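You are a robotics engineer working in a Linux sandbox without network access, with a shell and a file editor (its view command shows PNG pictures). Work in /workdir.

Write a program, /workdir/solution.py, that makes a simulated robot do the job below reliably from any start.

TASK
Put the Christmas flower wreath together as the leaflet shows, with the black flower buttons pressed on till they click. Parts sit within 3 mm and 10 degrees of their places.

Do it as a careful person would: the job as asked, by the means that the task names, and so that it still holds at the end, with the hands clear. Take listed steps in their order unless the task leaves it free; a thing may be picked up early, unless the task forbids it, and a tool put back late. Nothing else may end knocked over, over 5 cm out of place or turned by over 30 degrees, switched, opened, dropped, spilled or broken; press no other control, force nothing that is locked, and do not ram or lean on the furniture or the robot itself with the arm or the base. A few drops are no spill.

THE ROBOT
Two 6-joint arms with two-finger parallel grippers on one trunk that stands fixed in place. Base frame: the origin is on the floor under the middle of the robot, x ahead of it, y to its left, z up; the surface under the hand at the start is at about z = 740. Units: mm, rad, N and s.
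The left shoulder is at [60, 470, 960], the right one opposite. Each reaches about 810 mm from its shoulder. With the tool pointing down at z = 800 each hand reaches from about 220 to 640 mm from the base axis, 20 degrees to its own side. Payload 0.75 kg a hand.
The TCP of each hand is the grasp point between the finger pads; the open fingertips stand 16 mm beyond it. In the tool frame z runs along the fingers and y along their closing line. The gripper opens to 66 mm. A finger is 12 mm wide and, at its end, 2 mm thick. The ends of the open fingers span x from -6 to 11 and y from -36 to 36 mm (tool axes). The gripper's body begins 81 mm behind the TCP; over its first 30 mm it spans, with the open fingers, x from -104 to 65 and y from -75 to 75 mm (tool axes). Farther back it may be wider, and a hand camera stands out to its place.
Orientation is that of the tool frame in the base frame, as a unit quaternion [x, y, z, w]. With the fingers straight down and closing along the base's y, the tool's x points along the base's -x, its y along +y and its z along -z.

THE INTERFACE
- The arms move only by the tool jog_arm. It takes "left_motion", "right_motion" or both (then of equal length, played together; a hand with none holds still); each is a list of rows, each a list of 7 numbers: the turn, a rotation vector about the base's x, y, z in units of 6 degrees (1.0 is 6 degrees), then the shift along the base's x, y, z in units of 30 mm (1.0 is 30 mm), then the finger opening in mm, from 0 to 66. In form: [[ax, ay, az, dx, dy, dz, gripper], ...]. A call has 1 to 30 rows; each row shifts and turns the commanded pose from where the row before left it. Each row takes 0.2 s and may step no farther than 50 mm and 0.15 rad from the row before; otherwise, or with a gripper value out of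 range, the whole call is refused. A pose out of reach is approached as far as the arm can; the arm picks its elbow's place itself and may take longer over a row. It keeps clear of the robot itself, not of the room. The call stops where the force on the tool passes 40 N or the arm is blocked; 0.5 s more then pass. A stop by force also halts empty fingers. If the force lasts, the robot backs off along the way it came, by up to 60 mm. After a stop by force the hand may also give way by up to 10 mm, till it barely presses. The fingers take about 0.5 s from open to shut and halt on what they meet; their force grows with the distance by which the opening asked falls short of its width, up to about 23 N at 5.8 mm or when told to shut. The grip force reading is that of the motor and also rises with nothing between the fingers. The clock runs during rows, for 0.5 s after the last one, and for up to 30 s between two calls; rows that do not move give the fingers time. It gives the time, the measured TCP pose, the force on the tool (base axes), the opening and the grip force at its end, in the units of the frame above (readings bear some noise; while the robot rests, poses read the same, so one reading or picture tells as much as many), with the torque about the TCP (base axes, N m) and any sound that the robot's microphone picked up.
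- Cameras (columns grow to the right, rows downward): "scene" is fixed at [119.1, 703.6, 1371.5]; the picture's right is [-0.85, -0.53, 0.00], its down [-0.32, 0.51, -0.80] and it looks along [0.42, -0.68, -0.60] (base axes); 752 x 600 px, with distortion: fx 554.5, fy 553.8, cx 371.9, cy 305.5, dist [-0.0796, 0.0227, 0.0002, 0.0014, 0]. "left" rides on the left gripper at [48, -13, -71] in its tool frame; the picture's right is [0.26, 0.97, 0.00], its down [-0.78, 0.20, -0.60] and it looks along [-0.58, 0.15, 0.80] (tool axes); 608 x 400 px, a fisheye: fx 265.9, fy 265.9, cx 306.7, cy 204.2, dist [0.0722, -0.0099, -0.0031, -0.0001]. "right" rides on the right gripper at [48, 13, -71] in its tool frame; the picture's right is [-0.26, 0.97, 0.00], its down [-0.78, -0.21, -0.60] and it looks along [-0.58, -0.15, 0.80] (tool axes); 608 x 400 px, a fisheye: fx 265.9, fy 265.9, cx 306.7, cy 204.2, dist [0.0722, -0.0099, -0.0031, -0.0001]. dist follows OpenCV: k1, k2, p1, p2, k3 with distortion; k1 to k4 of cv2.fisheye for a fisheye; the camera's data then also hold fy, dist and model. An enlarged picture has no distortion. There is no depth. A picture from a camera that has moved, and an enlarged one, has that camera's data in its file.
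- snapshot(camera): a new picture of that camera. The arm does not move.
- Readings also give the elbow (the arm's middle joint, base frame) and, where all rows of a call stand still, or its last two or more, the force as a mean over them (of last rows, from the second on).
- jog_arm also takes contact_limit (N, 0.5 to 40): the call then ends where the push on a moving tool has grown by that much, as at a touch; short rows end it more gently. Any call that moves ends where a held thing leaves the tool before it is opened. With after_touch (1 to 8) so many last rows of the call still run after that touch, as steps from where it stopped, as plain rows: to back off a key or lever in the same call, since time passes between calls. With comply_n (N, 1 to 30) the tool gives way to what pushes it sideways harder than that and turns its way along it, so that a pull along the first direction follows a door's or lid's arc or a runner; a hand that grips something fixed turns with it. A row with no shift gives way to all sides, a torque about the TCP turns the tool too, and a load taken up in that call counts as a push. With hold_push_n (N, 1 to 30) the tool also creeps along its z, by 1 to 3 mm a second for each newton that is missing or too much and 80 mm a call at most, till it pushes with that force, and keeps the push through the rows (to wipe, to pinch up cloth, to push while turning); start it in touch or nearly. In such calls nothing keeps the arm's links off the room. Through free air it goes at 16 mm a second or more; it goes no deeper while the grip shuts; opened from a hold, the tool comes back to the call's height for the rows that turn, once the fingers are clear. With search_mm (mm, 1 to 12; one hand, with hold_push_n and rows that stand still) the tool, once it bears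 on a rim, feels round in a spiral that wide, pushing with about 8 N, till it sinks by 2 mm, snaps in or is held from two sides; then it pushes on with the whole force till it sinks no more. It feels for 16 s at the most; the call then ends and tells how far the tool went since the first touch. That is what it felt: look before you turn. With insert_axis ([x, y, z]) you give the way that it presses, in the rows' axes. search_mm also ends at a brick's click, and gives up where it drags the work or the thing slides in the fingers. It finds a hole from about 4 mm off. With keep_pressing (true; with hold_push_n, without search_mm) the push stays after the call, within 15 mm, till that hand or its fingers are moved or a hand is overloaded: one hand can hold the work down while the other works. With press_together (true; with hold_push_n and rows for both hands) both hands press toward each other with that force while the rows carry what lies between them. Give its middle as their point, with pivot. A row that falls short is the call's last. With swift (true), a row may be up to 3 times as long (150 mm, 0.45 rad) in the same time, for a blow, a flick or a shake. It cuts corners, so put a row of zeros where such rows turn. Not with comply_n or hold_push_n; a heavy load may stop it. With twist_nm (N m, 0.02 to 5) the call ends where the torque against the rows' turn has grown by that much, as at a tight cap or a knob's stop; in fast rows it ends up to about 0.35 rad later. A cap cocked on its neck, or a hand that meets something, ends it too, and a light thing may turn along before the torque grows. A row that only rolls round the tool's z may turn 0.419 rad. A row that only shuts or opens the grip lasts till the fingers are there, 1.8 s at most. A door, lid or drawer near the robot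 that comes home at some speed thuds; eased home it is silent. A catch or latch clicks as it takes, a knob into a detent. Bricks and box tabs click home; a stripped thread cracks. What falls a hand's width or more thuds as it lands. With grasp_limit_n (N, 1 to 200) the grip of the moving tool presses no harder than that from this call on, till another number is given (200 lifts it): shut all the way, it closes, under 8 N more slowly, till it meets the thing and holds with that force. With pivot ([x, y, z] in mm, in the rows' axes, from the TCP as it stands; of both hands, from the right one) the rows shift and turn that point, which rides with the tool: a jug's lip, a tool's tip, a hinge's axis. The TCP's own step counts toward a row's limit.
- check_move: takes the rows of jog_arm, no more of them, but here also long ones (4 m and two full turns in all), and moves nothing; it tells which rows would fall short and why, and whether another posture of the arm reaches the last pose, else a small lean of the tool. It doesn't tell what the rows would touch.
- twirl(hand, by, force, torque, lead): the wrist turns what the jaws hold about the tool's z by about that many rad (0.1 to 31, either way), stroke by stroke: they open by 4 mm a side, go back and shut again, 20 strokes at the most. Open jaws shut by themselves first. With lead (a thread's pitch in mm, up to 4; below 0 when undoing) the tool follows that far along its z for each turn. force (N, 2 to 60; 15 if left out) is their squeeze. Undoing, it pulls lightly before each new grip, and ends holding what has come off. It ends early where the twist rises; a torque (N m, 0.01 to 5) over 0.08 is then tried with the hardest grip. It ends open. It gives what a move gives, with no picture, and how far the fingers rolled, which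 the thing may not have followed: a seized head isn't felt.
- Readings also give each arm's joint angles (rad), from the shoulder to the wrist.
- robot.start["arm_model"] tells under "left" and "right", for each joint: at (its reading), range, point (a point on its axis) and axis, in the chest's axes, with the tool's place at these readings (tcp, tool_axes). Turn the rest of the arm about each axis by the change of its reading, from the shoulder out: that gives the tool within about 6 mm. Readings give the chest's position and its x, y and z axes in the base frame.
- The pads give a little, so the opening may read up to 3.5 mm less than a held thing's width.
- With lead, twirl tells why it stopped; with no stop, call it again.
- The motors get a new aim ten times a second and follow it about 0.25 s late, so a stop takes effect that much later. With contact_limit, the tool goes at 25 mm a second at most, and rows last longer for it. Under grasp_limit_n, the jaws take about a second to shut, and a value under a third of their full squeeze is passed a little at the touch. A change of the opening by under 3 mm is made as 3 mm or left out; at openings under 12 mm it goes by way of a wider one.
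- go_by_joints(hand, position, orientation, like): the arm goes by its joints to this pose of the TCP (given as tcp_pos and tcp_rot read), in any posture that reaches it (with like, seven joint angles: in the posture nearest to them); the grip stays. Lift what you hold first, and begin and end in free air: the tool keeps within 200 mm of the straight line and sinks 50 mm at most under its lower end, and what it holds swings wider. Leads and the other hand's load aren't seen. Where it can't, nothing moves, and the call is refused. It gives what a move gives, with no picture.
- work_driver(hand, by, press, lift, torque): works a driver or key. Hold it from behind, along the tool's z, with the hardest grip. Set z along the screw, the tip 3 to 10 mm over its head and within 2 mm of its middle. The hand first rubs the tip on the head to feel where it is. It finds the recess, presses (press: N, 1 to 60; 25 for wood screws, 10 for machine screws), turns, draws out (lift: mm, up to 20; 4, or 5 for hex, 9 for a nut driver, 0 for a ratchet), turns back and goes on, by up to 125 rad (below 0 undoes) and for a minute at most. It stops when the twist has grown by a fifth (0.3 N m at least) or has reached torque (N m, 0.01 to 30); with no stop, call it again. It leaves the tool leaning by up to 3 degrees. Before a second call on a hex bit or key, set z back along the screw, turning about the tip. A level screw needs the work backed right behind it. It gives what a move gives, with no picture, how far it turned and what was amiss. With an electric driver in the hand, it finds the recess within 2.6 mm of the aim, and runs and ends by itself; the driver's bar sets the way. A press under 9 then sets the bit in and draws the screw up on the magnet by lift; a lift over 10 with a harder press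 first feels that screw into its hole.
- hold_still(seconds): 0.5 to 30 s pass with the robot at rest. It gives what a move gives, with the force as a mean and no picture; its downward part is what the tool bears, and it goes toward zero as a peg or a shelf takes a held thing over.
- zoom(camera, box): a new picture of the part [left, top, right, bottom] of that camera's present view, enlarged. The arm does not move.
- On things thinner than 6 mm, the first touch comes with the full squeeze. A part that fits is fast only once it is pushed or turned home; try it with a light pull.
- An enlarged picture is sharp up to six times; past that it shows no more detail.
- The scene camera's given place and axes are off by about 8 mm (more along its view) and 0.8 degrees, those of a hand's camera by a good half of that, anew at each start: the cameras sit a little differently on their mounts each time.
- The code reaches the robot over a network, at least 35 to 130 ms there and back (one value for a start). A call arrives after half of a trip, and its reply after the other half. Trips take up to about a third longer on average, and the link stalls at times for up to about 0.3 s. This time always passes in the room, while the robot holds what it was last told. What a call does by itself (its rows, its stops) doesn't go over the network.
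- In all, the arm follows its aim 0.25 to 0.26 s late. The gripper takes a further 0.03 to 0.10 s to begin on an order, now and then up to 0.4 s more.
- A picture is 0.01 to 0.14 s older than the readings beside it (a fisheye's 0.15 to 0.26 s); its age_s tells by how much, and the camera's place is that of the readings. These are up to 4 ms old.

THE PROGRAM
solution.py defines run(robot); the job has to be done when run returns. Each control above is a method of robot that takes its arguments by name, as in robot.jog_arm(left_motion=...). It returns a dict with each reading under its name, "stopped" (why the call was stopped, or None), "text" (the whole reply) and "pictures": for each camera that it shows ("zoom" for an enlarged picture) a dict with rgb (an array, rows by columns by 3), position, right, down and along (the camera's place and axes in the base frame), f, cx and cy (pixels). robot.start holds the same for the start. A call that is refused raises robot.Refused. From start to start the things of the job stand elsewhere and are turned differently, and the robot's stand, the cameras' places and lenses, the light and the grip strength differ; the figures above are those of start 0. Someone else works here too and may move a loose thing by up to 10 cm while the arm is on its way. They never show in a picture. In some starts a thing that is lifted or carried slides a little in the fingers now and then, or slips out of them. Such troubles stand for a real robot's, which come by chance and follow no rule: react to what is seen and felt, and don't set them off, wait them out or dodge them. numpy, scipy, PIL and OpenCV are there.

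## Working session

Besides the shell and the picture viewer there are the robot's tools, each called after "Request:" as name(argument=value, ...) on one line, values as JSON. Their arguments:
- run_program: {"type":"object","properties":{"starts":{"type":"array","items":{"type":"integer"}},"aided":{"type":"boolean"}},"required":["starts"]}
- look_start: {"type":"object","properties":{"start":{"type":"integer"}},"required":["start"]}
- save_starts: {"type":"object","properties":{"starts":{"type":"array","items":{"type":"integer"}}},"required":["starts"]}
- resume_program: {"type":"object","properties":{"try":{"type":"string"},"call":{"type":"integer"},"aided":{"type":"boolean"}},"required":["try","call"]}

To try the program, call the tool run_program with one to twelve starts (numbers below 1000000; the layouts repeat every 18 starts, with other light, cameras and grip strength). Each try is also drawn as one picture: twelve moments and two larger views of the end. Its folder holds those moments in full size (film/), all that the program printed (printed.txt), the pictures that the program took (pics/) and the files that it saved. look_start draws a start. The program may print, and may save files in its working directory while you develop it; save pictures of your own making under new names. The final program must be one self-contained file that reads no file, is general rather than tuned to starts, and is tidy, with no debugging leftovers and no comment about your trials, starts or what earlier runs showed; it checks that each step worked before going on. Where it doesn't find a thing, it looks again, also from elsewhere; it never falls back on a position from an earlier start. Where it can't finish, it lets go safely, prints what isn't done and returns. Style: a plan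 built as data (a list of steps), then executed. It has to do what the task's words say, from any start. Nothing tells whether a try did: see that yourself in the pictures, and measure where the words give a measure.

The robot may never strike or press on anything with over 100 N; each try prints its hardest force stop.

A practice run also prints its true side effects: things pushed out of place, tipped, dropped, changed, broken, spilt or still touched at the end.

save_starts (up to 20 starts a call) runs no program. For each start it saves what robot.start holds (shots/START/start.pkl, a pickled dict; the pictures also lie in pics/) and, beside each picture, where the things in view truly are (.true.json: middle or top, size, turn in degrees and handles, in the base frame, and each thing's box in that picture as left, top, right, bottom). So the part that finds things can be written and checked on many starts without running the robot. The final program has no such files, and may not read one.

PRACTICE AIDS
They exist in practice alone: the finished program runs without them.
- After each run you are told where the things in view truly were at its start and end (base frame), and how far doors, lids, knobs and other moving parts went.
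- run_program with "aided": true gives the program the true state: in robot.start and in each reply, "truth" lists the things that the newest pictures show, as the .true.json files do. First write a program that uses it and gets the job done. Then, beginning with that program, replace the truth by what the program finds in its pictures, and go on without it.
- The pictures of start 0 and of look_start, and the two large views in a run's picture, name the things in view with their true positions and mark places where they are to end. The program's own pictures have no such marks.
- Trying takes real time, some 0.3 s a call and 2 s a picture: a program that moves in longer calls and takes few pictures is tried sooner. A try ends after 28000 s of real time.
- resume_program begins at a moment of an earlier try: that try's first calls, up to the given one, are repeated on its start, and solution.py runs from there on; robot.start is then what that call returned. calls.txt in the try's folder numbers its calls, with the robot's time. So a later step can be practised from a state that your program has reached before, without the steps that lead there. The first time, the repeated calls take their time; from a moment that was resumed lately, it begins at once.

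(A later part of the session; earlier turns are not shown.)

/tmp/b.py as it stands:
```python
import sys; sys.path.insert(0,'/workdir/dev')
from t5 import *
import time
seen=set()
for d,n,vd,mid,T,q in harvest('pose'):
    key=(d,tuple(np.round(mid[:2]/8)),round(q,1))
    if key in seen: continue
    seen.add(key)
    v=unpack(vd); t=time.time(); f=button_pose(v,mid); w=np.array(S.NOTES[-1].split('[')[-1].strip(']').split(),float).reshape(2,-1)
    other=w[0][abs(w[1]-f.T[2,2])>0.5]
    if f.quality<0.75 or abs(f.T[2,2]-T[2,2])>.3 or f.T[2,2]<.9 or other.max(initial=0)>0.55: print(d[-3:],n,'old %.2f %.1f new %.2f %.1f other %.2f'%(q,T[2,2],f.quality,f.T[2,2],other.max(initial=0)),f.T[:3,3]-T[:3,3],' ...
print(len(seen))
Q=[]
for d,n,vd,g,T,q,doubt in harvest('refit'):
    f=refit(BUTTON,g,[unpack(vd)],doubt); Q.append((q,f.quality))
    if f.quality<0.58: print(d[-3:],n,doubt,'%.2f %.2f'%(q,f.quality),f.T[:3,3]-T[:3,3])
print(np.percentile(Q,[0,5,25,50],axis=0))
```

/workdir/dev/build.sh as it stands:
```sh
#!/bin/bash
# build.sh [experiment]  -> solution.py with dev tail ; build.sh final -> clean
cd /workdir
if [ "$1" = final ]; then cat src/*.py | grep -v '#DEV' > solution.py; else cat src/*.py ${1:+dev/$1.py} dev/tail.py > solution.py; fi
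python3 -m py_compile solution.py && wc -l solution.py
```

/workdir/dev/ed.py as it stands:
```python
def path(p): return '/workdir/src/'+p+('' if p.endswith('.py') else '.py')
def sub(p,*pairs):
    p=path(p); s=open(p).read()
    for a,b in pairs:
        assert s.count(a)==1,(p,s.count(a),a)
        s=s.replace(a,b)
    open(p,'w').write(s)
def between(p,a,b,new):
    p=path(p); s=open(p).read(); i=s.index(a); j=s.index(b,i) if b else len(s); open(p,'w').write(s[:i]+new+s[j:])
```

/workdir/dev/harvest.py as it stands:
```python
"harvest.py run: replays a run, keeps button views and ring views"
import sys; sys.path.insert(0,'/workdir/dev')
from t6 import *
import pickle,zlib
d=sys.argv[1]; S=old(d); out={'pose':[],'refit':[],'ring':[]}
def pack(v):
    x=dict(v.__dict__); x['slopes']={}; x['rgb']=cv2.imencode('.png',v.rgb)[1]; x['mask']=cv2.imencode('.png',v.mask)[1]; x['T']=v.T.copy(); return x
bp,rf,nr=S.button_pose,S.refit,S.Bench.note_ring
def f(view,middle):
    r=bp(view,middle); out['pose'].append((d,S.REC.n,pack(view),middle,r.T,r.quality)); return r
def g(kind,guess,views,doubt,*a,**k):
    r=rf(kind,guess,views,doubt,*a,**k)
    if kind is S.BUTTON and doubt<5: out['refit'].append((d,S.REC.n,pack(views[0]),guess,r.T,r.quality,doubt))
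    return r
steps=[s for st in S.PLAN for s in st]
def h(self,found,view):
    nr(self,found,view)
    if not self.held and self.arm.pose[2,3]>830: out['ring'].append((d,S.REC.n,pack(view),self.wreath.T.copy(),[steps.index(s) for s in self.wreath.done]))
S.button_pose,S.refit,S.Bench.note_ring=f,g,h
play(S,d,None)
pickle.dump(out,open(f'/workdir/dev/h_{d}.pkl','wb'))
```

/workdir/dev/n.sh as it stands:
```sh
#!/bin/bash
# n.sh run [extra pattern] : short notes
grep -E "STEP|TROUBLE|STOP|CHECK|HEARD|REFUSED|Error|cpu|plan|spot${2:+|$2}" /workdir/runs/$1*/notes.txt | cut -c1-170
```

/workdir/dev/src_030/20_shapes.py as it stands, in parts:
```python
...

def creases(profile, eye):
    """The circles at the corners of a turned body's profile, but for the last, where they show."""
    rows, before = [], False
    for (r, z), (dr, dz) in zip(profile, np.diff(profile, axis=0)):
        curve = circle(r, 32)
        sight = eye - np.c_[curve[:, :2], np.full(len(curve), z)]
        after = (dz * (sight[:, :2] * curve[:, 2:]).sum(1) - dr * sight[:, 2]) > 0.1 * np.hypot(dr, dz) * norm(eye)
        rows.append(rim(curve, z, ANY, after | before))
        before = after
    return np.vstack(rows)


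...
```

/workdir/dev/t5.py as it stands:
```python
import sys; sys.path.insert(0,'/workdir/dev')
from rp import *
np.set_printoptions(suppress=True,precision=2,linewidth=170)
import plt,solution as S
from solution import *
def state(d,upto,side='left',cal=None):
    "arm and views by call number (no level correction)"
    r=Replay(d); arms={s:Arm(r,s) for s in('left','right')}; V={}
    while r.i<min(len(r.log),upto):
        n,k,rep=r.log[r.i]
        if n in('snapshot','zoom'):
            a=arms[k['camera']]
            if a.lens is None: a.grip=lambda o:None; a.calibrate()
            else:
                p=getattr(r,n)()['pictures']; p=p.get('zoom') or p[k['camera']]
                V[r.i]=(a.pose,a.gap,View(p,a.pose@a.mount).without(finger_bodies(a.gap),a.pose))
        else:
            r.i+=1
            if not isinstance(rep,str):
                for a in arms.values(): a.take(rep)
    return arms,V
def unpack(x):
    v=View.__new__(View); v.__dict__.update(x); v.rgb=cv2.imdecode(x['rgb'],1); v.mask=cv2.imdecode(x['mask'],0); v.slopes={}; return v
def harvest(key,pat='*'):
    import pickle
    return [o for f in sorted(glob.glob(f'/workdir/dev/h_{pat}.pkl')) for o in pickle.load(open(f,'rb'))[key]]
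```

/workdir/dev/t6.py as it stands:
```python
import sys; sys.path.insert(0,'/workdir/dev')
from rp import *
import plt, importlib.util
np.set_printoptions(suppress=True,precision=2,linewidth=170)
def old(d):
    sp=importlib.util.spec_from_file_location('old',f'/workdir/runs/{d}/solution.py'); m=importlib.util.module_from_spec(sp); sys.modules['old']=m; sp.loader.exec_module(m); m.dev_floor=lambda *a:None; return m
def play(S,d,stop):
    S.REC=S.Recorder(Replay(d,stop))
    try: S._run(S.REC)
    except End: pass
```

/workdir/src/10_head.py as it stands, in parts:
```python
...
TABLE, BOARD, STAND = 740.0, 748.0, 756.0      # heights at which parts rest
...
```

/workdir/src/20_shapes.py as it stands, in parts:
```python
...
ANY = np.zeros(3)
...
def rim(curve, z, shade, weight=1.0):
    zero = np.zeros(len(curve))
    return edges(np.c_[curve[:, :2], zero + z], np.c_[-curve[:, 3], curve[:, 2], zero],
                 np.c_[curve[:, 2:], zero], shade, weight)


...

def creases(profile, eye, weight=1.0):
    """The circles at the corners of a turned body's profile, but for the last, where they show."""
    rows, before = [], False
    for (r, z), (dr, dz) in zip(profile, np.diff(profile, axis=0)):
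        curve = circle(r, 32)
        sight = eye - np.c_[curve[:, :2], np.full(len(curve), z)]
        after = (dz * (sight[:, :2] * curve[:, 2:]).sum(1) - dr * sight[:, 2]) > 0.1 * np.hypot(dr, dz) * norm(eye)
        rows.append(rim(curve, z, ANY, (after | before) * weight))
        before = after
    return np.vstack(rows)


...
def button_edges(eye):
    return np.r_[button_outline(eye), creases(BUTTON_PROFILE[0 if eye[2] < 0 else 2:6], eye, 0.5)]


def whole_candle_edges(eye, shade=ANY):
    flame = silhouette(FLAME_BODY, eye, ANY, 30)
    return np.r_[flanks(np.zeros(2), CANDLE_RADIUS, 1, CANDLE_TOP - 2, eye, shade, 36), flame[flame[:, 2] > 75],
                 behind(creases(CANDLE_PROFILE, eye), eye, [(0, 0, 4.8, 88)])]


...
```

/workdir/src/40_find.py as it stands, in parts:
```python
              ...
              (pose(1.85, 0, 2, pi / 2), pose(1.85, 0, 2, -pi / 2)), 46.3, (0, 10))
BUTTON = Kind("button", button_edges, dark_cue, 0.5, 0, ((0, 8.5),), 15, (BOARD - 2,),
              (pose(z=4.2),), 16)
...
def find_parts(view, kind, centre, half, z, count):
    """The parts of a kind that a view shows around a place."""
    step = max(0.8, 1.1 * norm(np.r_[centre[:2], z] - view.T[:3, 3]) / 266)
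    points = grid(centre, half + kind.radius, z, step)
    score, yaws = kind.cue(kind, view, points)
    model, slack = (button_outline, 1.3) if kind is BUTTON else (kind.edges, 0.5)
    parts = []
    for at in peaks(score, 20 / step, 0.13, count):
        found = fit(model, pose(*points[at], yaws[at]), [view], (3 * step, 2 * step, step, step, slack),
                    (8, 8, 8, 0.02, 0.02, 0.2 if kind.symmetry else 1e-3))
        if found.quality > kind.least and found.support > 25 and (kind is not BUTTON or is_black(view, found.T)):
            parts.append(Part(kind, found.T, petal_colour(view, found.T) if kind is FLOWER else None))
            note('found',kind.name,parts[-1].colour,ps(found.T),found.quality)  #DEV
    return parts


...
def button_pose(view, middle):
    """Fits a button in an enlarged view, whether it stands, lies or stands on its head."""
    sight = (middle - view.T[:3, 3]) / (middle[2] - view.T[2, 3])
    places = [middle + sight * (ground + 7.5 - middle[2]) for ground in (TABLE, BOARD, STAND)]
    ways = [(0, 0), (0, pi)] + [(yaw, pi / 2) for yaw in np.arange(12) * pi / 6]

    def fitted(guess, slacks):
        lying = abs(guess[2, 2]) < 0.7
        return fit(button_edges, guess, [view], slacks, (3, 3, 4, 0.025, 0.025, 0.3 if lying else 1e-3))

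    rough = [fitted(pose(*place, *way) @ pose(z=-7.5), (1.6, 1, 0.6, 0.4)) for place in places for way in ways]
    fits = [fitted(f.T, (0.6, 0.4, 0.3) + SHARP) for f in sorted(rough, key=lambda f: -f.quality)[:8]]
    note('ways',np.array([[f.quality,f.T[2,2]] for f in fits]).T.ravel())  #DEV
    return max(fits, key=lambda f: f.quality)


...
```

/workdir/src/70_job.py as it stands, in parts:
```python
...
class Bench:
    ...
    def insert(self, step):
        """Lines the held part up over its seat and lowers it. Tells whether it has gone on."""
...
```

```bash
cd /workdir && cat > /tmp/e.py <<'EOF'
import sys; sys.path.insert(0,'/workdir/dev')
from ed import *
sub('20_shapes',(', eye, 0.5)]\n\n\ndef whole',', eye)]\n\n\ndef whole'),
('def creases(profile, eye, weight=1.0):','def creases(profile, eye):'),
('rows.append(rim(curve, z, ANY, (after | before) * weight))','rows.append(rim(curve, z, ANY, after | before))'))
sub('40_find',('for ground in (TABLE, BOARD, STAND)]','for ground in np.arange(-6, 25, 6) + TABLE]'))
EOF
python3 /tmp/e.py && dev/build.sh; sed -i 's/if f.quality<0.75 or abs(f.T\[2,2\]-T\[2,2\])>.3 or f.T\[2,2\]<.9 or other.max(initial=0)>0.55/if f.quality<0.7 or abs(f.T[2,2]-T[2,2])>.3 or f.T[2,2]<.9 or other.max(initial=0)>f.quality-0.2/; s/f.quality<0.58/f.quality<0.55/' /tmp/b.py; python3 /tmp/b.py
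```

```text
1952 solution.py
114 359 old 0.38 -1.0 new 0.78 1.0 other 0.38 [-4.26 -1.   -0.5 ] 0.8s
115 605 old 0.85 -1.0 new 0.85 -1.0 other 0.58 [-0.  0. -0.] 0.8s
115 609 old 0.59 -1.0 new 0.72 -1.0 other 0.36 [-0.49  2.36  1.51] 1.0s
115 613 old 0.59 -1.0 new 0.70 -1.0 other 0.47 [0.15 2.14 1.37] 1.0s
115 638 old 0.45 0.0 new 0.60 0.0 other 0.32 [-1.34 -0.64  2.41] 0.9s
115 656 old 0.40 -0.0 new 0.55 0.0 other 0.00 [-1.15 -1.42  3.63] 0.8s
115 674 old 0.48 0.0 new 0.57 0.0 other 0.00 [ 0.08 -0.04 -0.29] 0.7s
115 764 old 0.43 -0.0 new 0.53 0.0 other 0.00 [ 0.27 -0.7  -2.13] 0.8s
116 645 old 0.68 1.0 new 0.73 1.0 other 0.58 [-0.22  0.05  0.28] 0.8s
120 757 old 0.89 -1.0 new 0.89 -1.0 other 0.58 [ 0.01  0.   -0.03] 0.8s
120 761 old 0.68 -1.0 new 0.67 -1.0 other 0.41 [ 0.08 -0.13 -0.12] 0.9s
120 789 old 0.52 0.0 new 0.59 0.0 other 0.00 [-0.18 -0.05  0.26] 0.8s
120 810 old 0.52 0.0 new 0.62 0.0 other 0.00 [ 0.02 -0.02 -0.11] 0.8s
120 916 old 0.43 -0.0 new 0.58 -0.0 other 0.00 [-0.02 -0.53  1.55] 0.8s
120 934 old 0.33 -0.0 new 0.54 -0.0 other 0.26 [ 2.34 -1.08 -5.62] 0.8s
123 417 old 0.46 0.0 new 0.57 0.0 other 0.00 [-0.13 -0.03  0.24] 0.8s
123 447 old 0.44 0.0 new 0.55 0.0 other 0.00 [ 0.12 -0.05 -0.35] 0.8s
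123 477 old 0.67 -0.0 new 0.80 0.0 other 0.00 [ 0.07 -0.33 -0.88] 0.8s
123 481 old 0.50 -0.0 new 0.72 0.0 other 0.26 [-0.52 -0.54  0.32] 0.9s
72
109 597 2 0.47 0.47 [0. 0. 0.]
116 460 2 0.55 0.55 [0. 0. 0.]
116 500 2 0.51 0.51 [0. 0. 0.]
120 792 3 0.44 0.50 [ 0.  0. -0.]
[[0.44 0.47]
 [0.59 0.59]
 [0.65 0.65]
 [0.72 0.72]]
```

```bash
cd /workdir && cat > /tmp/e.py <<'EOF'
import sys; sys.path.insert(0,'/workdir/dev')
from ed import *
sub('40_find',('model, slack = (button_outline, 1.3) if kind is BUTTON else (kind.edges, 0.5)','model, slack, least = (button_outline, 1.3, 0.5) if kind is BUTTON else (kind.edges, 0.5, kind.least)'),
('if found.quality > kind.least and found.support > 25 and (kind','if found.quality > least and found.support > 25 and (kind'),
('dark_cue, 0.5, 0,','dark_cue, 0.4, 0,'))
EOF
python3 /tmp/e.py && dev/build.sh
```

```text
1952 solution.py
```

Request:
run_program(starts=[112,120])

```text
start 112: the program ran to its end; ended at 1328 s after 901 calls; force stops 0; side effects: none; picture: runs/031_start112/film.png
truly, at the start (base frame, mm): wreath ring middle [475.0, 12.0, 759.0], turned 15.0 degrees; wooden leaf pair middle [346.0, 442.0, 760.0], turned -179.0 degrees; pink wooden flower middle [517.0, 383.0, 760.0], turned 91.0 degrees; holly collar middle [345.0, -240.0, 761.0], turned 120.0 degrees; red battery candle middle [520.0, -206.0, 794.0], turned 90.0 degrees; wooden leaf pair middle [347.0, 378.0, 760.0], turned -179.0 degrees; orange wooden flower middle [439.0, 446.0, 760.0], turned 116.0 degrees; holly collar middle [345.0, -340.0, 761.0], turned 120.0 degrees; red battery candle middle [520.0, -262.0, 794.0], turned 90.0 degrees; wooden leaf pair middle [348.0, 314.0, 760.0], turned -179.0 degrees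; teal wooden flower middle [441.0, 317.0, 760.0], turned 141.0 degrees; holly collar middle [435.0, -240.0, 761.0], turned 120.0 degrees; red battery candle middle [520.0, -318.0, 794.0], turned 90.0 degrees; wooden leaf pair middle [349.0, 250.0, 760.0], turned -179.0 degrees; yellow wooden flower middle [517.0, 254.0, 760.0], turned 166.0 degrees; holly collar middle [435.0, -340.0, 761.0], turned 120.0 degrees
truly, at the end (base frame, mm): wreath ring middle [369.0, -27.0, 759.0], turned -38.0 degrees; wooden leaf pair middle [436.0, 58.0, 758.0], turned 102.0 degrees; pink wooden flower middle [314.0, -94.0, 766.0], turned 161.0 degrees; holly collar middle [364.0, 78.0, 759.0], turned 37.0 degrees; red battery candle middle [387.0, -114.0, 801.0], turned 67.0 degrees; wooden leaf pair middle [299.0, 42.0, 758.0], turned -169.0 degrees; orange wooden flower middle [453.0, -79.0, 766.0], turned -38.0 degrees; holly collar middle [472.0, -6.0, 759.0], turned -53.0 degrees; red battery candle middle [279.0, -30.0, 801.0], turned 52.0 degrees; wooden leaf pair middle [316.0, -94.0, 758.0], turned 101.0 degrees; teal wooden flower middle [437.0, 60.0, 766.0], turned 51.0 degrees; holly collar middle [387.0, -115.0, 759.0], turned 98.0 degrees; red battery candle middle [472.0, -6.0, 801.0], turned 85.0 degrees; wooden leaf pair middle [452.0, -78.0, 758.0], turned -168.0 degrees; yellow wooden flower middle [298.0, 41.0, 766.0], turned -145.0 degrees; holly collar middle [280.0, -29.0, 759.0], turned 67.0 degrees
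The wreath is complete.

start 120: the program ran to its end; ended at 1378 s after 1002 calls; force stops 0; side effects: none; picture: runs/031_start120/film.png
truly, at the start (base frame, mm): wreath ring middle [540.0, -39.0, 759.0], turned 84.0 degrees; wooden leaf pair middle [432.0, 373.0, 760.0], turned 175.0 degrees; pink wooden flower middle [595.0, 295.0, 760.0], turned 85.0 degrees; holly collar middle [373.0, -304.0, 761.0], turned 127.0 degrees; red battery candle middle [543.0, -250.0, 794.0], turned 97.0 degrees; wooden leaf pair middle [426.0, 309.0, 760.0], turned 175.0 degrees; orange wooden flower middle [525.0, 365.0, 760.0], turned 110.0 degrees; holly collar middle [384.0, -403.0, 761.0], turned 127.0 degrees; red battery candle middle [549.0, -306.0, 794.0], turned 97.0 degrees; wooden leaf pair middle [420.0, 245.0, 760.0], turned 175.0 degrees; teal wooden flower middle [512.0, 238.0, 760.0], turned 135.0 degrees; holly collar middle [462.0, -294.0, 761.0], turned 127.0 degrees; red battery candle middle [556.0, -361.0, 794.0], turned 97.0 degrees; wooden leaf pair middle [414.0, 182.0, 760.0], turned 175.0 degrees; yellow wooden flower middle [581.0, 166.0, 760.0], turned 160.0 degrees; holly collar middle [474.0, -393.0, 761.0], turned 127.0 degrees
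truly, at the end (base frame, mm): wreath ring middle [412.0, -50.0, 759.0], turned -143.0 degrees; wooden leaf pair middle [342.0, -117.0, 758.0], turned -92.0 degrees; pink wooden flower middle [359.0, 17.0, 766.0], turned -89.0 degrees; holly collar middle [373.0, -304.0, 761.0], turned 127.0 degrees; wooden leaf pair middle [477.0, -135.0, 758.0], turned 178.0 degrees; orange wooden flower middle [340.0, -118.0, 766.0], turned -142.0 degrees; holly collar middle [384.0, -403.0, 761.0], turned 127.0 degrees; red battery candle middle [549.0, -306.0, 794.0], turned 97.0 degrees; wooden leaf pair middle [495.0, 1.0, 758.0], turned 88.0 degrees; teal wooden flower middle [479.0, -136.0, 766.0], turned -51.0 degrees; holly collar middle [462.0, -294.0, 761.0], turned 127.0 degrees; red battery candle middle [556.0, -361.0, 794.0], turned 97.0 degrees; wooden leaf pair middle [360.0, 18.0, 758.0], turned 177.0 degrees; yellow wooden flower middle [495.0, 2.0, 766.0], turned 110.0 degrees; holly collar middle [474.0, -393.0, 761.0], turned 127.0 degrees; red battery candle middle [562.0, -417.0, 794.0], turned 97.0 degrees
Stopped, because the button will not stand up.
Not mounted: a button
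Not mounted: a collar
Not mounted: a collar
Not mounted: a collar
Not mounted: a collar
Not mounted: a candle
Not mounted: a candle
Not mounted: a candle
Not mounted: a candle
```

```bash
cd /workdir && dev/n.sh 031_start120 'see |at grip|blind|REVIEW' | awk -F'[][ ]' '$2>=560' | cut -c1-130 | head -90
```

```text
[569 780] plan -17.17 0 7 7 -9.51 left [-11.14  -1.96   0.  ]
[579 791] plan -18.11 1 5.41 0 inf None 0
[579 791] STEP button None [-97.5   0.   16.    0.    0.  180. ] 536.52
[583 798] see [519.45 300.45 756.18  -0.07  -1.05  -0.  ] 0.85 [0.09 0.06 0.25 0.01 0.01 0.  ]
[587 802] see [518.9  300.16 756.31   0.24  -0.67  -0.  ] 0.92 [0.08 0.06 0.28 0.01 0.01 0.  ]
[590 809] at grip [ 0.36  0.06 -1.24] [ 0.53 -1.02  0.1 ] 0.90
[606 825] HEARD snap
[621 844] blind [249.11 -45.69]
[624 847] plan -12.59 0 6.29 100 -7.32 left [ 0.    0.   -1.31]
[640 866] plan -18.22 1 7 0 inf None 0
[640 866] STEP button None [ -0.  -97.5  16.    0.    0.  -90. ] 543.21
[645 874] see [557.64 439.25 740.33   0.25  -1.01   0.  ] 0.85 [0.09 0.06 0.29 0.01 0.01 0.  ]
[647 878] at grip [ 1.04 -0.08  0.19] [ 0.5  -1.63  0.2 ] 0.76
[666 904] HEARD snap
[681 922] blind [247.24 -51.43]
[684 926] plan -8.63 0 6.29 504 -2.55 left [-6.69 35.15 -1.05]
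[700 945] plan -13.93 0 7 110 -5.88 right [ 26.15 -12.16  -0.79]
[723 989] plan -18.44 1 7 0 inf None 0
[723 989] STEP button None [97.5  0.  16.   0.   0.   0. ] 543.01
[727 996] see [617.66 412.14 754.45 -36.91 175.5   23.75] 0.89 [0.09 0.03 0.24 0.01 0.01 0.  ]
[731 1001] see [613.04 412.98 743.73  -1.3   -1.69  -0.  ] 0.43 [0.22 0.28 0.27 0.01 0.01 0.  ]
[735 1006] see [619.92 411.73 755.11 109.63 141.96 -75.35] 0.84 [0.03 0.1  0.26 0.01 0.01 0.  ]
[739 1017] at grip [ 1.83 -1.02 -0.52] [ 0.55  0.84 -0.08] 0.29
[739 1017] TROUBLE the button is not between the fingers
[753 1040] REVIEW
[753 1040] CHECK flower [-0.    0.31  0.27 -0.01 -0.31 -0.06] 0.96 137
[753 1040] STEP button None [97.5  0.  16.   0.   0.   0. ] 542.41
[757 1046] see [617.63 411.82 754.44 -28.66 177.05  18.39] 0.89 [0.08 0.03 0.24 0.01 0.01 0.  ]
[761 1051] see [ 621.87  407.27  757.47 -177.69   26.86  162.81] 0.69 [0.25 0.28 0.28 0.01 0.01 0.  ]
[764 1058] TROUBLE the button is not where it was
[778 1080] REVIEW
[778 1080] CHECK flower [ 0.05  0.35  0.43 -0.07 -0.31 -0.1 ] 0.96 133
[778 1080] STEP button None [97.5  0.  16.   0.   0.   0. ] 542.60
[782 1087] see [617.72 412.01 754.65 -33.48 176.13  21.52] 0.89 [0.08 0.03 0.24 0.01 0.01 0.  ]
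[786 1091] see [616.04 406.48 752.05  -0.8  179.48   0.52] 0.72 [0.27 0.23 0.27 0.01 0.01 0.  ]
[790 1097] see [ 622.03  407.24  757.05 -179.75   -2.   -178.72] 0.69 [0.24 0.28 0.25 0.01 0.01 0.  ]
[792 1101] at grip [-0.39 -0.84  0.36] [ 0.15  0.05 -0.23] 0.70
[800 1112] spot (420+520j) 81.22
[813 1131] STEP button None [97.5  0.  16.   0.   0.   0. ] 542.60
[817 1134] see [ 433.79  523.32  748.61   21.81  -85.51 -165.62] 0.57 [0.18 0.11 0.47 0.02 0.02 0.01]
[819 1137] at grip [-1.39 -0.08 -0.94] [-0.36  2.31 -0.03] 0.59
[827 1147] spot (410+520j) 82.46
[838 1163] STEP button None [97.5  0.  16.   0.   0.   0. ] 542.60
[842 1166] see [ 418.48  523.24  746.93   21.96  -87.24 -166.13] 0.60 [0.18 0.13 0.57 0.02 0.02 0.01]
[845 1172] at grip [ 0.27 -0.6  -0.97] [0.08 0.21 0.02] 0.53
[853 1181] spot (420+520j) 79.65
[865 1199] STEP button None [97.5  0.  16.   0.   0.   0. ] 542.60
[869 1201] see [ 426.48  523.83  746.39   22.92  -86.83 -165.47] 0.59 [0.16 0.14 0.58 0.02 0.02 0.01]
[871 1204] at grip [ 0.02 -0.86 -0.42] [-0.33  0.21 -0.13] 0.52
[879 1214] spot (410+520j) 85.04
[891 1232] STEP button None [97.5  0.  16.   0.   0.   0. ] 542.60
[895 1234] see [ 415.85  523.83  746.86   22.36  -86.91 -165.8 ] 0.60 [0.17 0.13 0.55 0.02 0.02 0.01]
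[897 1238] at grip [ 0.7  -0.55  0.07] [-0.01  0.1   0.21] 0.54
[905 1247] spot (420+520j) 81.61
[918 1266] STEP button None [97.5  0.  16.   0.   0.   0. ] 542.60
[922 1269] see [ 426.34  523.54  747.16   23.14  -86.75 -165.12] 0.59 [0.17 0.14 0.57 0.02 0.02 0.01]
[924 1272] at grip [-0.44 -0.55 -0.05] [-0.22  0.17 -0.1 ] 0.53
[932 1282] spot (420+520j) 80.45
[944 1300] STEP button None [97.5  0.  16.   0.   0.   0. ] 542.60
[948 1302] see [ 426.43  523.46  746.65   22.25  -87.73 -165.93] 0.58 [0.17 0.15 0.6  0.02 0.02 0.01]
[951 1308] at grip [-0.44 -0.42 -0.38] [0.26 0.33 0.01] 0.52
[959 1318] spot (410+520j) 82.07
[971 1336] STEP button None [97.5  0.  16.   0.   0.   0. ] 542.60
[975 1338] see [ 416.48  524.66  746.92   23.16  -87.   -165.04] 0.59 [0.17 0.13 0.57 0.02 0.02 0.01]
[977 1341] at grip [-0.4  -0.07 -0.59] [-0.21  0.02 -0.01] 0.55
[985 1351] spot (410+520j) 85.04
[1002 1378] cpu 77.20
```

```bash
cd /workdir && dev/n.sh 031_start112 'blind|REVIEW' | cut -c1-120
```

```text
[44 60] STEP leaf pair None [ -97.5    0.     0.     0.     0.  -130. ] 519.99
[68 96] CHECK leaf pair [ 0.46 -0.3   0.58  0.26 -0.12 -0.26] 0.78 153
[80 111] blind [278.8   -0.45]
[83 116] blind [258.8  -54.45]
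[86 118] plan -33.10 0 7 1080 -28.75 left [-34.5   25.8   -1.57]
[104 146] plan -39.88 2 7 0 inf None 0
[104 146] STEP leaf pair None [ -0.  -97.5   0.    0.    0.  -40. ] 505.71
[134 194] CHECK leaf pair [-0.01 -0.22  0.51 -0.09 -0.16 -0.27] 0.76 151
[134 194] STEP leaf pair None [97.5  0.   0.   0.   0.  50. ] 547.17
[165 246] CHECK leaf pair [ 0.22  0.4  -0.02  0.19  0.28 -0.43] 0.76 149
[177 261] blind [271.93   4.14]
[180 265] plan -16.60 0 7 3345 -12.66 left [37.25 14.58 -1.83]
[198 291] plan -21.76 1 7 0 inf None 0
[198 291] STEP leaf pair None [  0.   97.5   0.    0.    0.  140. ] 527.88
[240 357] CHECK leaf pair [-0.07  0.34 -0.03  0.49  0.32 -0.1 ] 0.78 153
[243 362] REVIEW
[243 362] CHECK leaf pair [ 0.  0.  0. -0. -0.  0.] 0.00 0
[243 362] CHECK leaf pair [ 0.36  0.57  0.23 -0.49 -0.05 -0.78] 0.66 52
[243 362] CHECK leaf pair [-0.24  0.11  0.05  0.31 -0.2  -3.45] 0.73 159
[243 362] CHECK leaf pair [-0.06  0.26 -0.27  0.04  0.34  0.04] 0.74 147
[246 365] CHECK leaf pair [ 0.12  0.34  0.33 -0.14  0.01 -0.09] 0.70 151
[246 365] STEP flower pink [97.5  0.   8.   0.   0.   0. ] 508.58
[267 394] CHECK flower [ 0.62  0.17  0.39  0.05 -0.24 -0.08] 0.94 195
[267 394] STEP flower orange [ 0.  97.5  8.   0.   0.  90. ] 528.24
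[289 427] CHECK flower [ 0.03 -0.36  0.34  0.1  -0.15 -0.22] 0.94 188
[301 443] blind [228.53  -3.09]
[304 447] plan -33.29 0 7 2313 -27.96 left [ 9.87 39.58  1.05]
[320 468] plan -37.25 1 7 388 -33.22 left [7.21 3.47 1.57]
[336 489] plan -40.57 2 7 0 inf None 0
[336 489] STEP flower yellow [ -0.  -97.5   8.    0.    0.  -90. ] 461.20
[362 528] CHECK flower [ 0.1  -0.28  0.2  -0.   -0.05 -0.13] 0.93 187
[362 528] STEP flower teal [-97.5   0.    8.    0.    0.  180. ] 520.34
[387 567] CHECK flower [ 0.06  0.18  0.46  0.35 -0.23 -0.34] 0.91 187
[390 571] REVIEW
[390 571] CHECK flower [-0.01  0.26 -0.   -0.02  0.05 -0.23] 0.89 190
[390 571] CHECK flower [-0.02 -0.08 -0.32 -0.01 -0.02  0.37] 0.99 36
[390 571] CHECK flower [ 0.41 -0.34  0.13 -0.01  0.06  0.42] 0.90 47
[390 571] CHECK flower [ 0.06 -0.5  -0.12  0.06  0.06 -0.11] 0.79 174
[390 571] STEP button None [ -0.  -97.5  16.    0.    0.  -90. ] 462.06
[419 610] HEARD snap
[422 613] STEP button None [-97.5   0.   16.    0.    0.  180. ] 518.72
[450 648] HEARD snap
[465 667] blind [222.19  24.66]
[468 672] blind [210.19 -25.34]
[471 674] blind [624.19 -39.34]
[474 680] plan -34.31 0 7 1226 -31.09 left [ 14.85 -28.34  -2.09]
[492 704] plan -39.75 2 7 0 inf None 0
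[492 704] STEP button None [97.5  0.  16.   0.   0.   0. ] 435.26
[523 748] HEARD snap
[526 752] STEP button None [ 0.  97.5 16.   0.   0.  90. ] 535.57
[561 805] HEARD snap
[569 820] STEP collar None [-68.94  68.94   0.     0.     0.   135.  ] 516.83
[594 860] CHECK collar [-0.25  0.32 -0.07  0.02 -0.35  0.12] 0.61 159
[606 875] plan -29.09 0 7 331 -22.83 right [11.08  2.3  -1.57]
[622 896] plan -33.37 1 7 4 -28.13 right [-15.5   -8.93  -1.05]
[636 914] plan -37.21 2 7 0 inf None 0
[636 914] STEP collar None [ -68.94  -68.94    0.      0.      0.   -135.  ] 524.25
[665 964] CHECK collar [ 0.42  0.15 -0.03  0.5  -0.06 -0.07] 0.64 164
[665 964] STEP collar None [ 68.94 -68.94   0.     0.     0.   -45.  ] 537.54
[688 998] CHECK collar [-0.36 -0.47 -0.25 -0.48 -0.16  0.12] 0.65 168
[700 1013] plan -16.86 0 7 2767 -13.42 right [ 31.6  -29.29  -1.57]
[716 1036] plan -22.25 1 7 0 inf None 0
[716 1036] STEP collar None [68.94 68.94  0.    0.    0.   45.  ] 521.62
[740 1071] CHECK collar [ 0.22 -0.41 -0.34 -0.12 -0.15  0.67] 0.64 156
[743 1074] REVIEW
[743 1074] CHECK collar [ 0.64  0.1  -0.53  0.29 -0.06  0.81] 0.57 156
[743 1074] CHECK collar [ 0.12 -0.07  0.08  0.05  0.06  0.53] 0.40 8
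[743 1074] CHECK collar [-0.24 -0.33 -1.28  0.41  0.1   0.45] 0.59 81
[743 1074] CHECK collar [ 0.86 -0.   -1.83 -0.61  0.02  0.74] 0.57 157
[755 1089] plan -70.86 2 7 296 -66.65 right [25.16  2.61 -0.26]
[766 1107] plan -73.28 4 7 0 inf None 0
[766 1107] STEP candle None [ -68.94  -68.94    0.      0.      0.   -135.  ] 625.91
[816 1193] CHECK candle [-0.16  0.12  0.4  -0.05  0.02  0.  ] 0.67 87
[816 1193] STEP candle None [-68.94  68.94   0.     0.     0.   135.  ] 619.02
[842 1236] CHECK candle [-0.22  0.16  0.23 -0.16 -0.07  0.  ] 0.63 80
[842 1236] STEP candle None [ 68.94 -68.94   0.     0.     0.   -45.  ] 489.13
[870 1284] CHECK candle [ 0.35 -0.28  0.19 -0.07  0.21  0.  ] 0.71 93
[870 1284] STEP candle None [68.94 68.94  0.    0.    0.   45.  ] 480.60
[891 1312] CHECK candle [-0.09 -0.41  0.9   0.39 -0.42  0.  ] 0.59 75
[894 1316] REVIEW
[894 1316] CHECK candle [-0.08  0.25  0.    0.12  0.04 -0.  ] 0.89 17
[894 1316] CHECK candle [ 0.  0.  0.  0.  0. -0.] 0.00 0
[894 1316] CHECK candle [ 0.29  0.61  1.43  0.33 -0.48 -0.  ] 0.70 71
[894 1316] CHECK candle [-0.75  0.46  0.59  0.62 -0.02  0.  ] 0.66 86
[897 1319] CHECK candle [ 0.25 -0.41  0.11 -0.29 -0.08 -0.  ] 0.73 91
[901 1328] cpu 57.17
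```

```bash
cd /workdir && awk -F'[][ ]' '($2>=198 && $2<=240) || ($2>=766 && $2<=816)' runs/031_start112/notes.txt | grep -E "land|misfit|at grip|see |pose cost" | cut -c1-150; (OMP_NUM_THREADS=1 python3 dev/harvest.py 031_start120 >/dev/null 2>&1 &)
```

```text
[198 291] pose cost 0.78 2
[201 295] see [346.76 248.84 756.25  -0.24   0.04   3.08] 0.85 [0.15 0.14 0.47 0.02 0.01 0.  ]
[201 295] pose cost 0.79 2
[202 297] land [  1.06  -0.08   2.2    3.43 -10.11   1.86] [-0.4   0.89 -0.79  2.35  1.16 -1.13]
[203 300] land [ 1.12  0.25  1.95 -1.65 -1.28  1.64] [ 0.03  0.86  0.09  3.73 -2.88 -0.39]
[204 303] land [ 0.24  0.07 -0.05 -3.16 -2.74 -4.32] [ 0.48  0.96  0.87  3.06 -3.4   0.26]
[205 303] at grip [ 0.74  0.36 -0.03] [ 0.83 -0.4   0.09] 0.83
[207 306] pose cost 1.25 2
[211 314] land [-1.18  0.35 -2.03 -1.4   9.79 -1.22] [ 0.57  0.99  0.85  1.8  -4.49 -1.46]
[212 317] land [-0.91 -0.42 -1.83  2.03  3.52  1.64] [ 0.1   1.13  0.04  1.24 -0.58 -1.95]
[213 320] land [-1.39 -0.39 -0.43  0.23  5.63 -1.13] [-0.26  0.96 -0.69  2.05  0.83 -1.3 ]
[214 322] land [ 0.84  0.66  0.66 -0.12  1.74  3.42] [-0.82  0.8  -0.86  2.14  3.08 -1.75]
[215 325] land [-1.18 -0.37 -0.84 -0.13  1.65 -1.04] [-0.48  1.07 -0.59  2.1   3.78 -0.38]
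[216 325] misfit [-0.31 -2.07 27.53] [ 0.19  0.15 -0.18]
[217 328] land [-0.52 -1.29 -0.18 -0.82  0.2  -0.56] [-0.95  0.92 -0.93  2.05  4.44 -0.79]
[218 330] land [-0.06  0.52  0.41  0.66 -5.82  5.79] [-1.16  0.4  -1.    1.72  4.52 -1.02]
[219 330] misfit [-0.15  0.29 28.96] [-0.3  -0.21  0.21]
[222 333] misfit [ 0.25  0.63 21.81] [-0.4  -0.14  0.22]
[223 334] pose cost 1.29 2
[227 340] land [ 0.54  0.46  1.23  2.31 -1.58 -3.17] [-1.18  0.61 -0.84  1.98  2.19  1.3 ]
[228 342] land [ 0.28 -0.71  0.12 -3.68 -0.88  4.  ] [-0.97  0.79 -0.34  2.91  1.56  0.03]
[229 345] land [ 0.18  0.57 -1.27 -1.15  4.73 -5.06] [-0.86  0.51 -0.29  1.43  1.21  1.63]
[230 347] land [-0.42  0.13 -0.47  2.29 -1.52 -0.45] [-0.78  0.74 -0.8   0.97  3.1  -0.39]
[231 347] misfit [-0.25 -0.41 28.31] [ 0.06 -0.1  -0.28]
[237 354] misfit [-0.05  0.35 -0.05] [-0.03 -0.11 -0.16]
[766 1107] pose cost 3.14 26
[769 1113] see [ 521.01 -372.23  747.79    0.89   -0.09    0.  ] 0.75 [0.88 1.09 0.82 0.01 0.01 0.  ]
[769 1113] pose cost 3.15 27
[770 1116] land [ 2.13 -0.16  1.75  1.35 -5.8   0.45] [ 0.25 -0.48 -0.31  0.64 -1.1  -1.51]
[771 1119] land [ 0.39 -0.3   1.75  2.12 -1.48  1.18] [ 1.1  -0.54  0.39  1.18 -3.42 -1.33]
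[772 1121] land [ 0.16  0.4   0.04 -2.   -2.73  2.26] [ 1.26 -0.66  1.09  2.03 -4.01 -0.86]
[773 1121] at grip [-0.43 -2.66  1.49] [ 1.08 -0.38 -0.13] 0.75
[774 1124] land [-1.14  0.09  1.6   0.95  2.34  1.59] [ 1.32 -0.5   1.1   1.23 -5.1   0.05]
[775 1124] at grip [ 0.44 -0.66 -1.69] [ 0.96 -0.67 -0.09] 0.75
[776 1127] land [-0.6  -1.08 -0.42 -0.71  2.26 -1.39] [ 0.87 -0.46  1.74  1.61 -4.17  0.68]
[777 1129] land [ 0.73  0.39  0.28 -1.13 -4.43  0.34] [ 0.63 -0.9   1.57  1.33 -3.26  0.12]
[778 1129] at grip [-1.15 -1.34 -0.19] [ 1.01 -0.18 -0.02] 0.71
[780 1133] pose cost 3.28 7
[784 1142] land [-0.95 -0.28 -3.18  0.87  5.21 -0.13] [ 0.92 -0.74  1.69  0.88 -5.04  0.26]
[785 1145] land [-1.75 -0.89 -3.07 -4.26 12.95 -0.2 ] [ 0.54 -0.85  0.41  1.22 -2.95  0.21]
[786 1148] land [-1.76 -0.57 -3.19  1.3   2.67  1.62] [-0.16 -1.21 -0.82 -0.48  2.23  0.13]
[787 1150] land [-0.52 -0.15 -3.89 -2.13  4.59  1.06] [-0.86 -1.44 -2.09  0.04  3.29  0.78]
[788 1153] land [-1.11 -0.59  2.3  -1.56  0.22 -3.46] [-1.07 -1.5  -3.65 -0.81  5.13  1.2 ]
[789 1153] misfit [-2.7  -0.46 22.17] [-1.62  0.17 -0.19]
[790 1155] land [-0.9   0.32 -1.64 -0.15 -0.38  0.19] [-1.52 -1.73 -2.73 -1.43  5.22 -0.19]
[791 1158] land [-0.76  0.69  1.38  4.48  2.47 -4.45] [-1.88 -1.6  -3.38 -1.49  5.06 -0.11]
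[792 1160] land [-0.51  0.27 -1.43 -0.75  2.64 -0.91] [-2.18 -1.32 -2.83  0.3   6.05 -1.89]
[793 1163] land [ 1.56  0.35  0.36 -2.82 -1.14 -0.33] [-2.39 -1.22 -3.4   0.    7.11 -2.25]
[794 1166] land [-0.31 -0.36 -0.42  3.98  2.28 -1.75] [-1.77 -1.08 -3.26 -1.13  6.65 -2.39]
[795 1166] misfit [-0.3  -0.52 19.57] [-0.05  0.21 -0.22]
[797 1167] misfit [ 0.88 -0.31 14.96] [ 0.14 -0.14 -0.21]
[798 1168] pose cost 3.27 7
[802 1174] land [ 0.66  0.49  2.44 -0.95 -0.63  1.51] [-1.89 -1.22 -3.43  0.47  7.57 -3.09]
[803 1176] land [ 0.19 -0.11 -0.16 -0.95 -0.63  1.51] [-1.63 -1.02 -2.46  0.09  7.31 -2.49]
[804 1176] misfit [ 1.09  0.25 20.9 ] [ 0.19 -0.22  0.14]
[805 1179] land [ 0.99 -0.1  -0.51 -0.75 -2.66  1.6 ] [-1.55 -1.07 -2.52 -0.29  7.06 -1.88]
[806 1182] land [-0.76  0.44  1.61  3.07  4.2   2.52] [-1.15 -1.11 -2.72 -0.59  6.   -1.24]
[807 1184] land [ 0.12 -0.06  0.49  0.44 -2.77 -4.44] [-1.46 -0.93 -2.08  0.64  7.68 -0.23]
[808 1184] misfit [-0.13 -0.25 20.4 ] [ 0.09  0.01 -0.17]
[813 1190] misfit [0.53 0.03 1.06] [ 0.52 -0.21 -0.19]
[816 1193] pose cost 3.03 27
```

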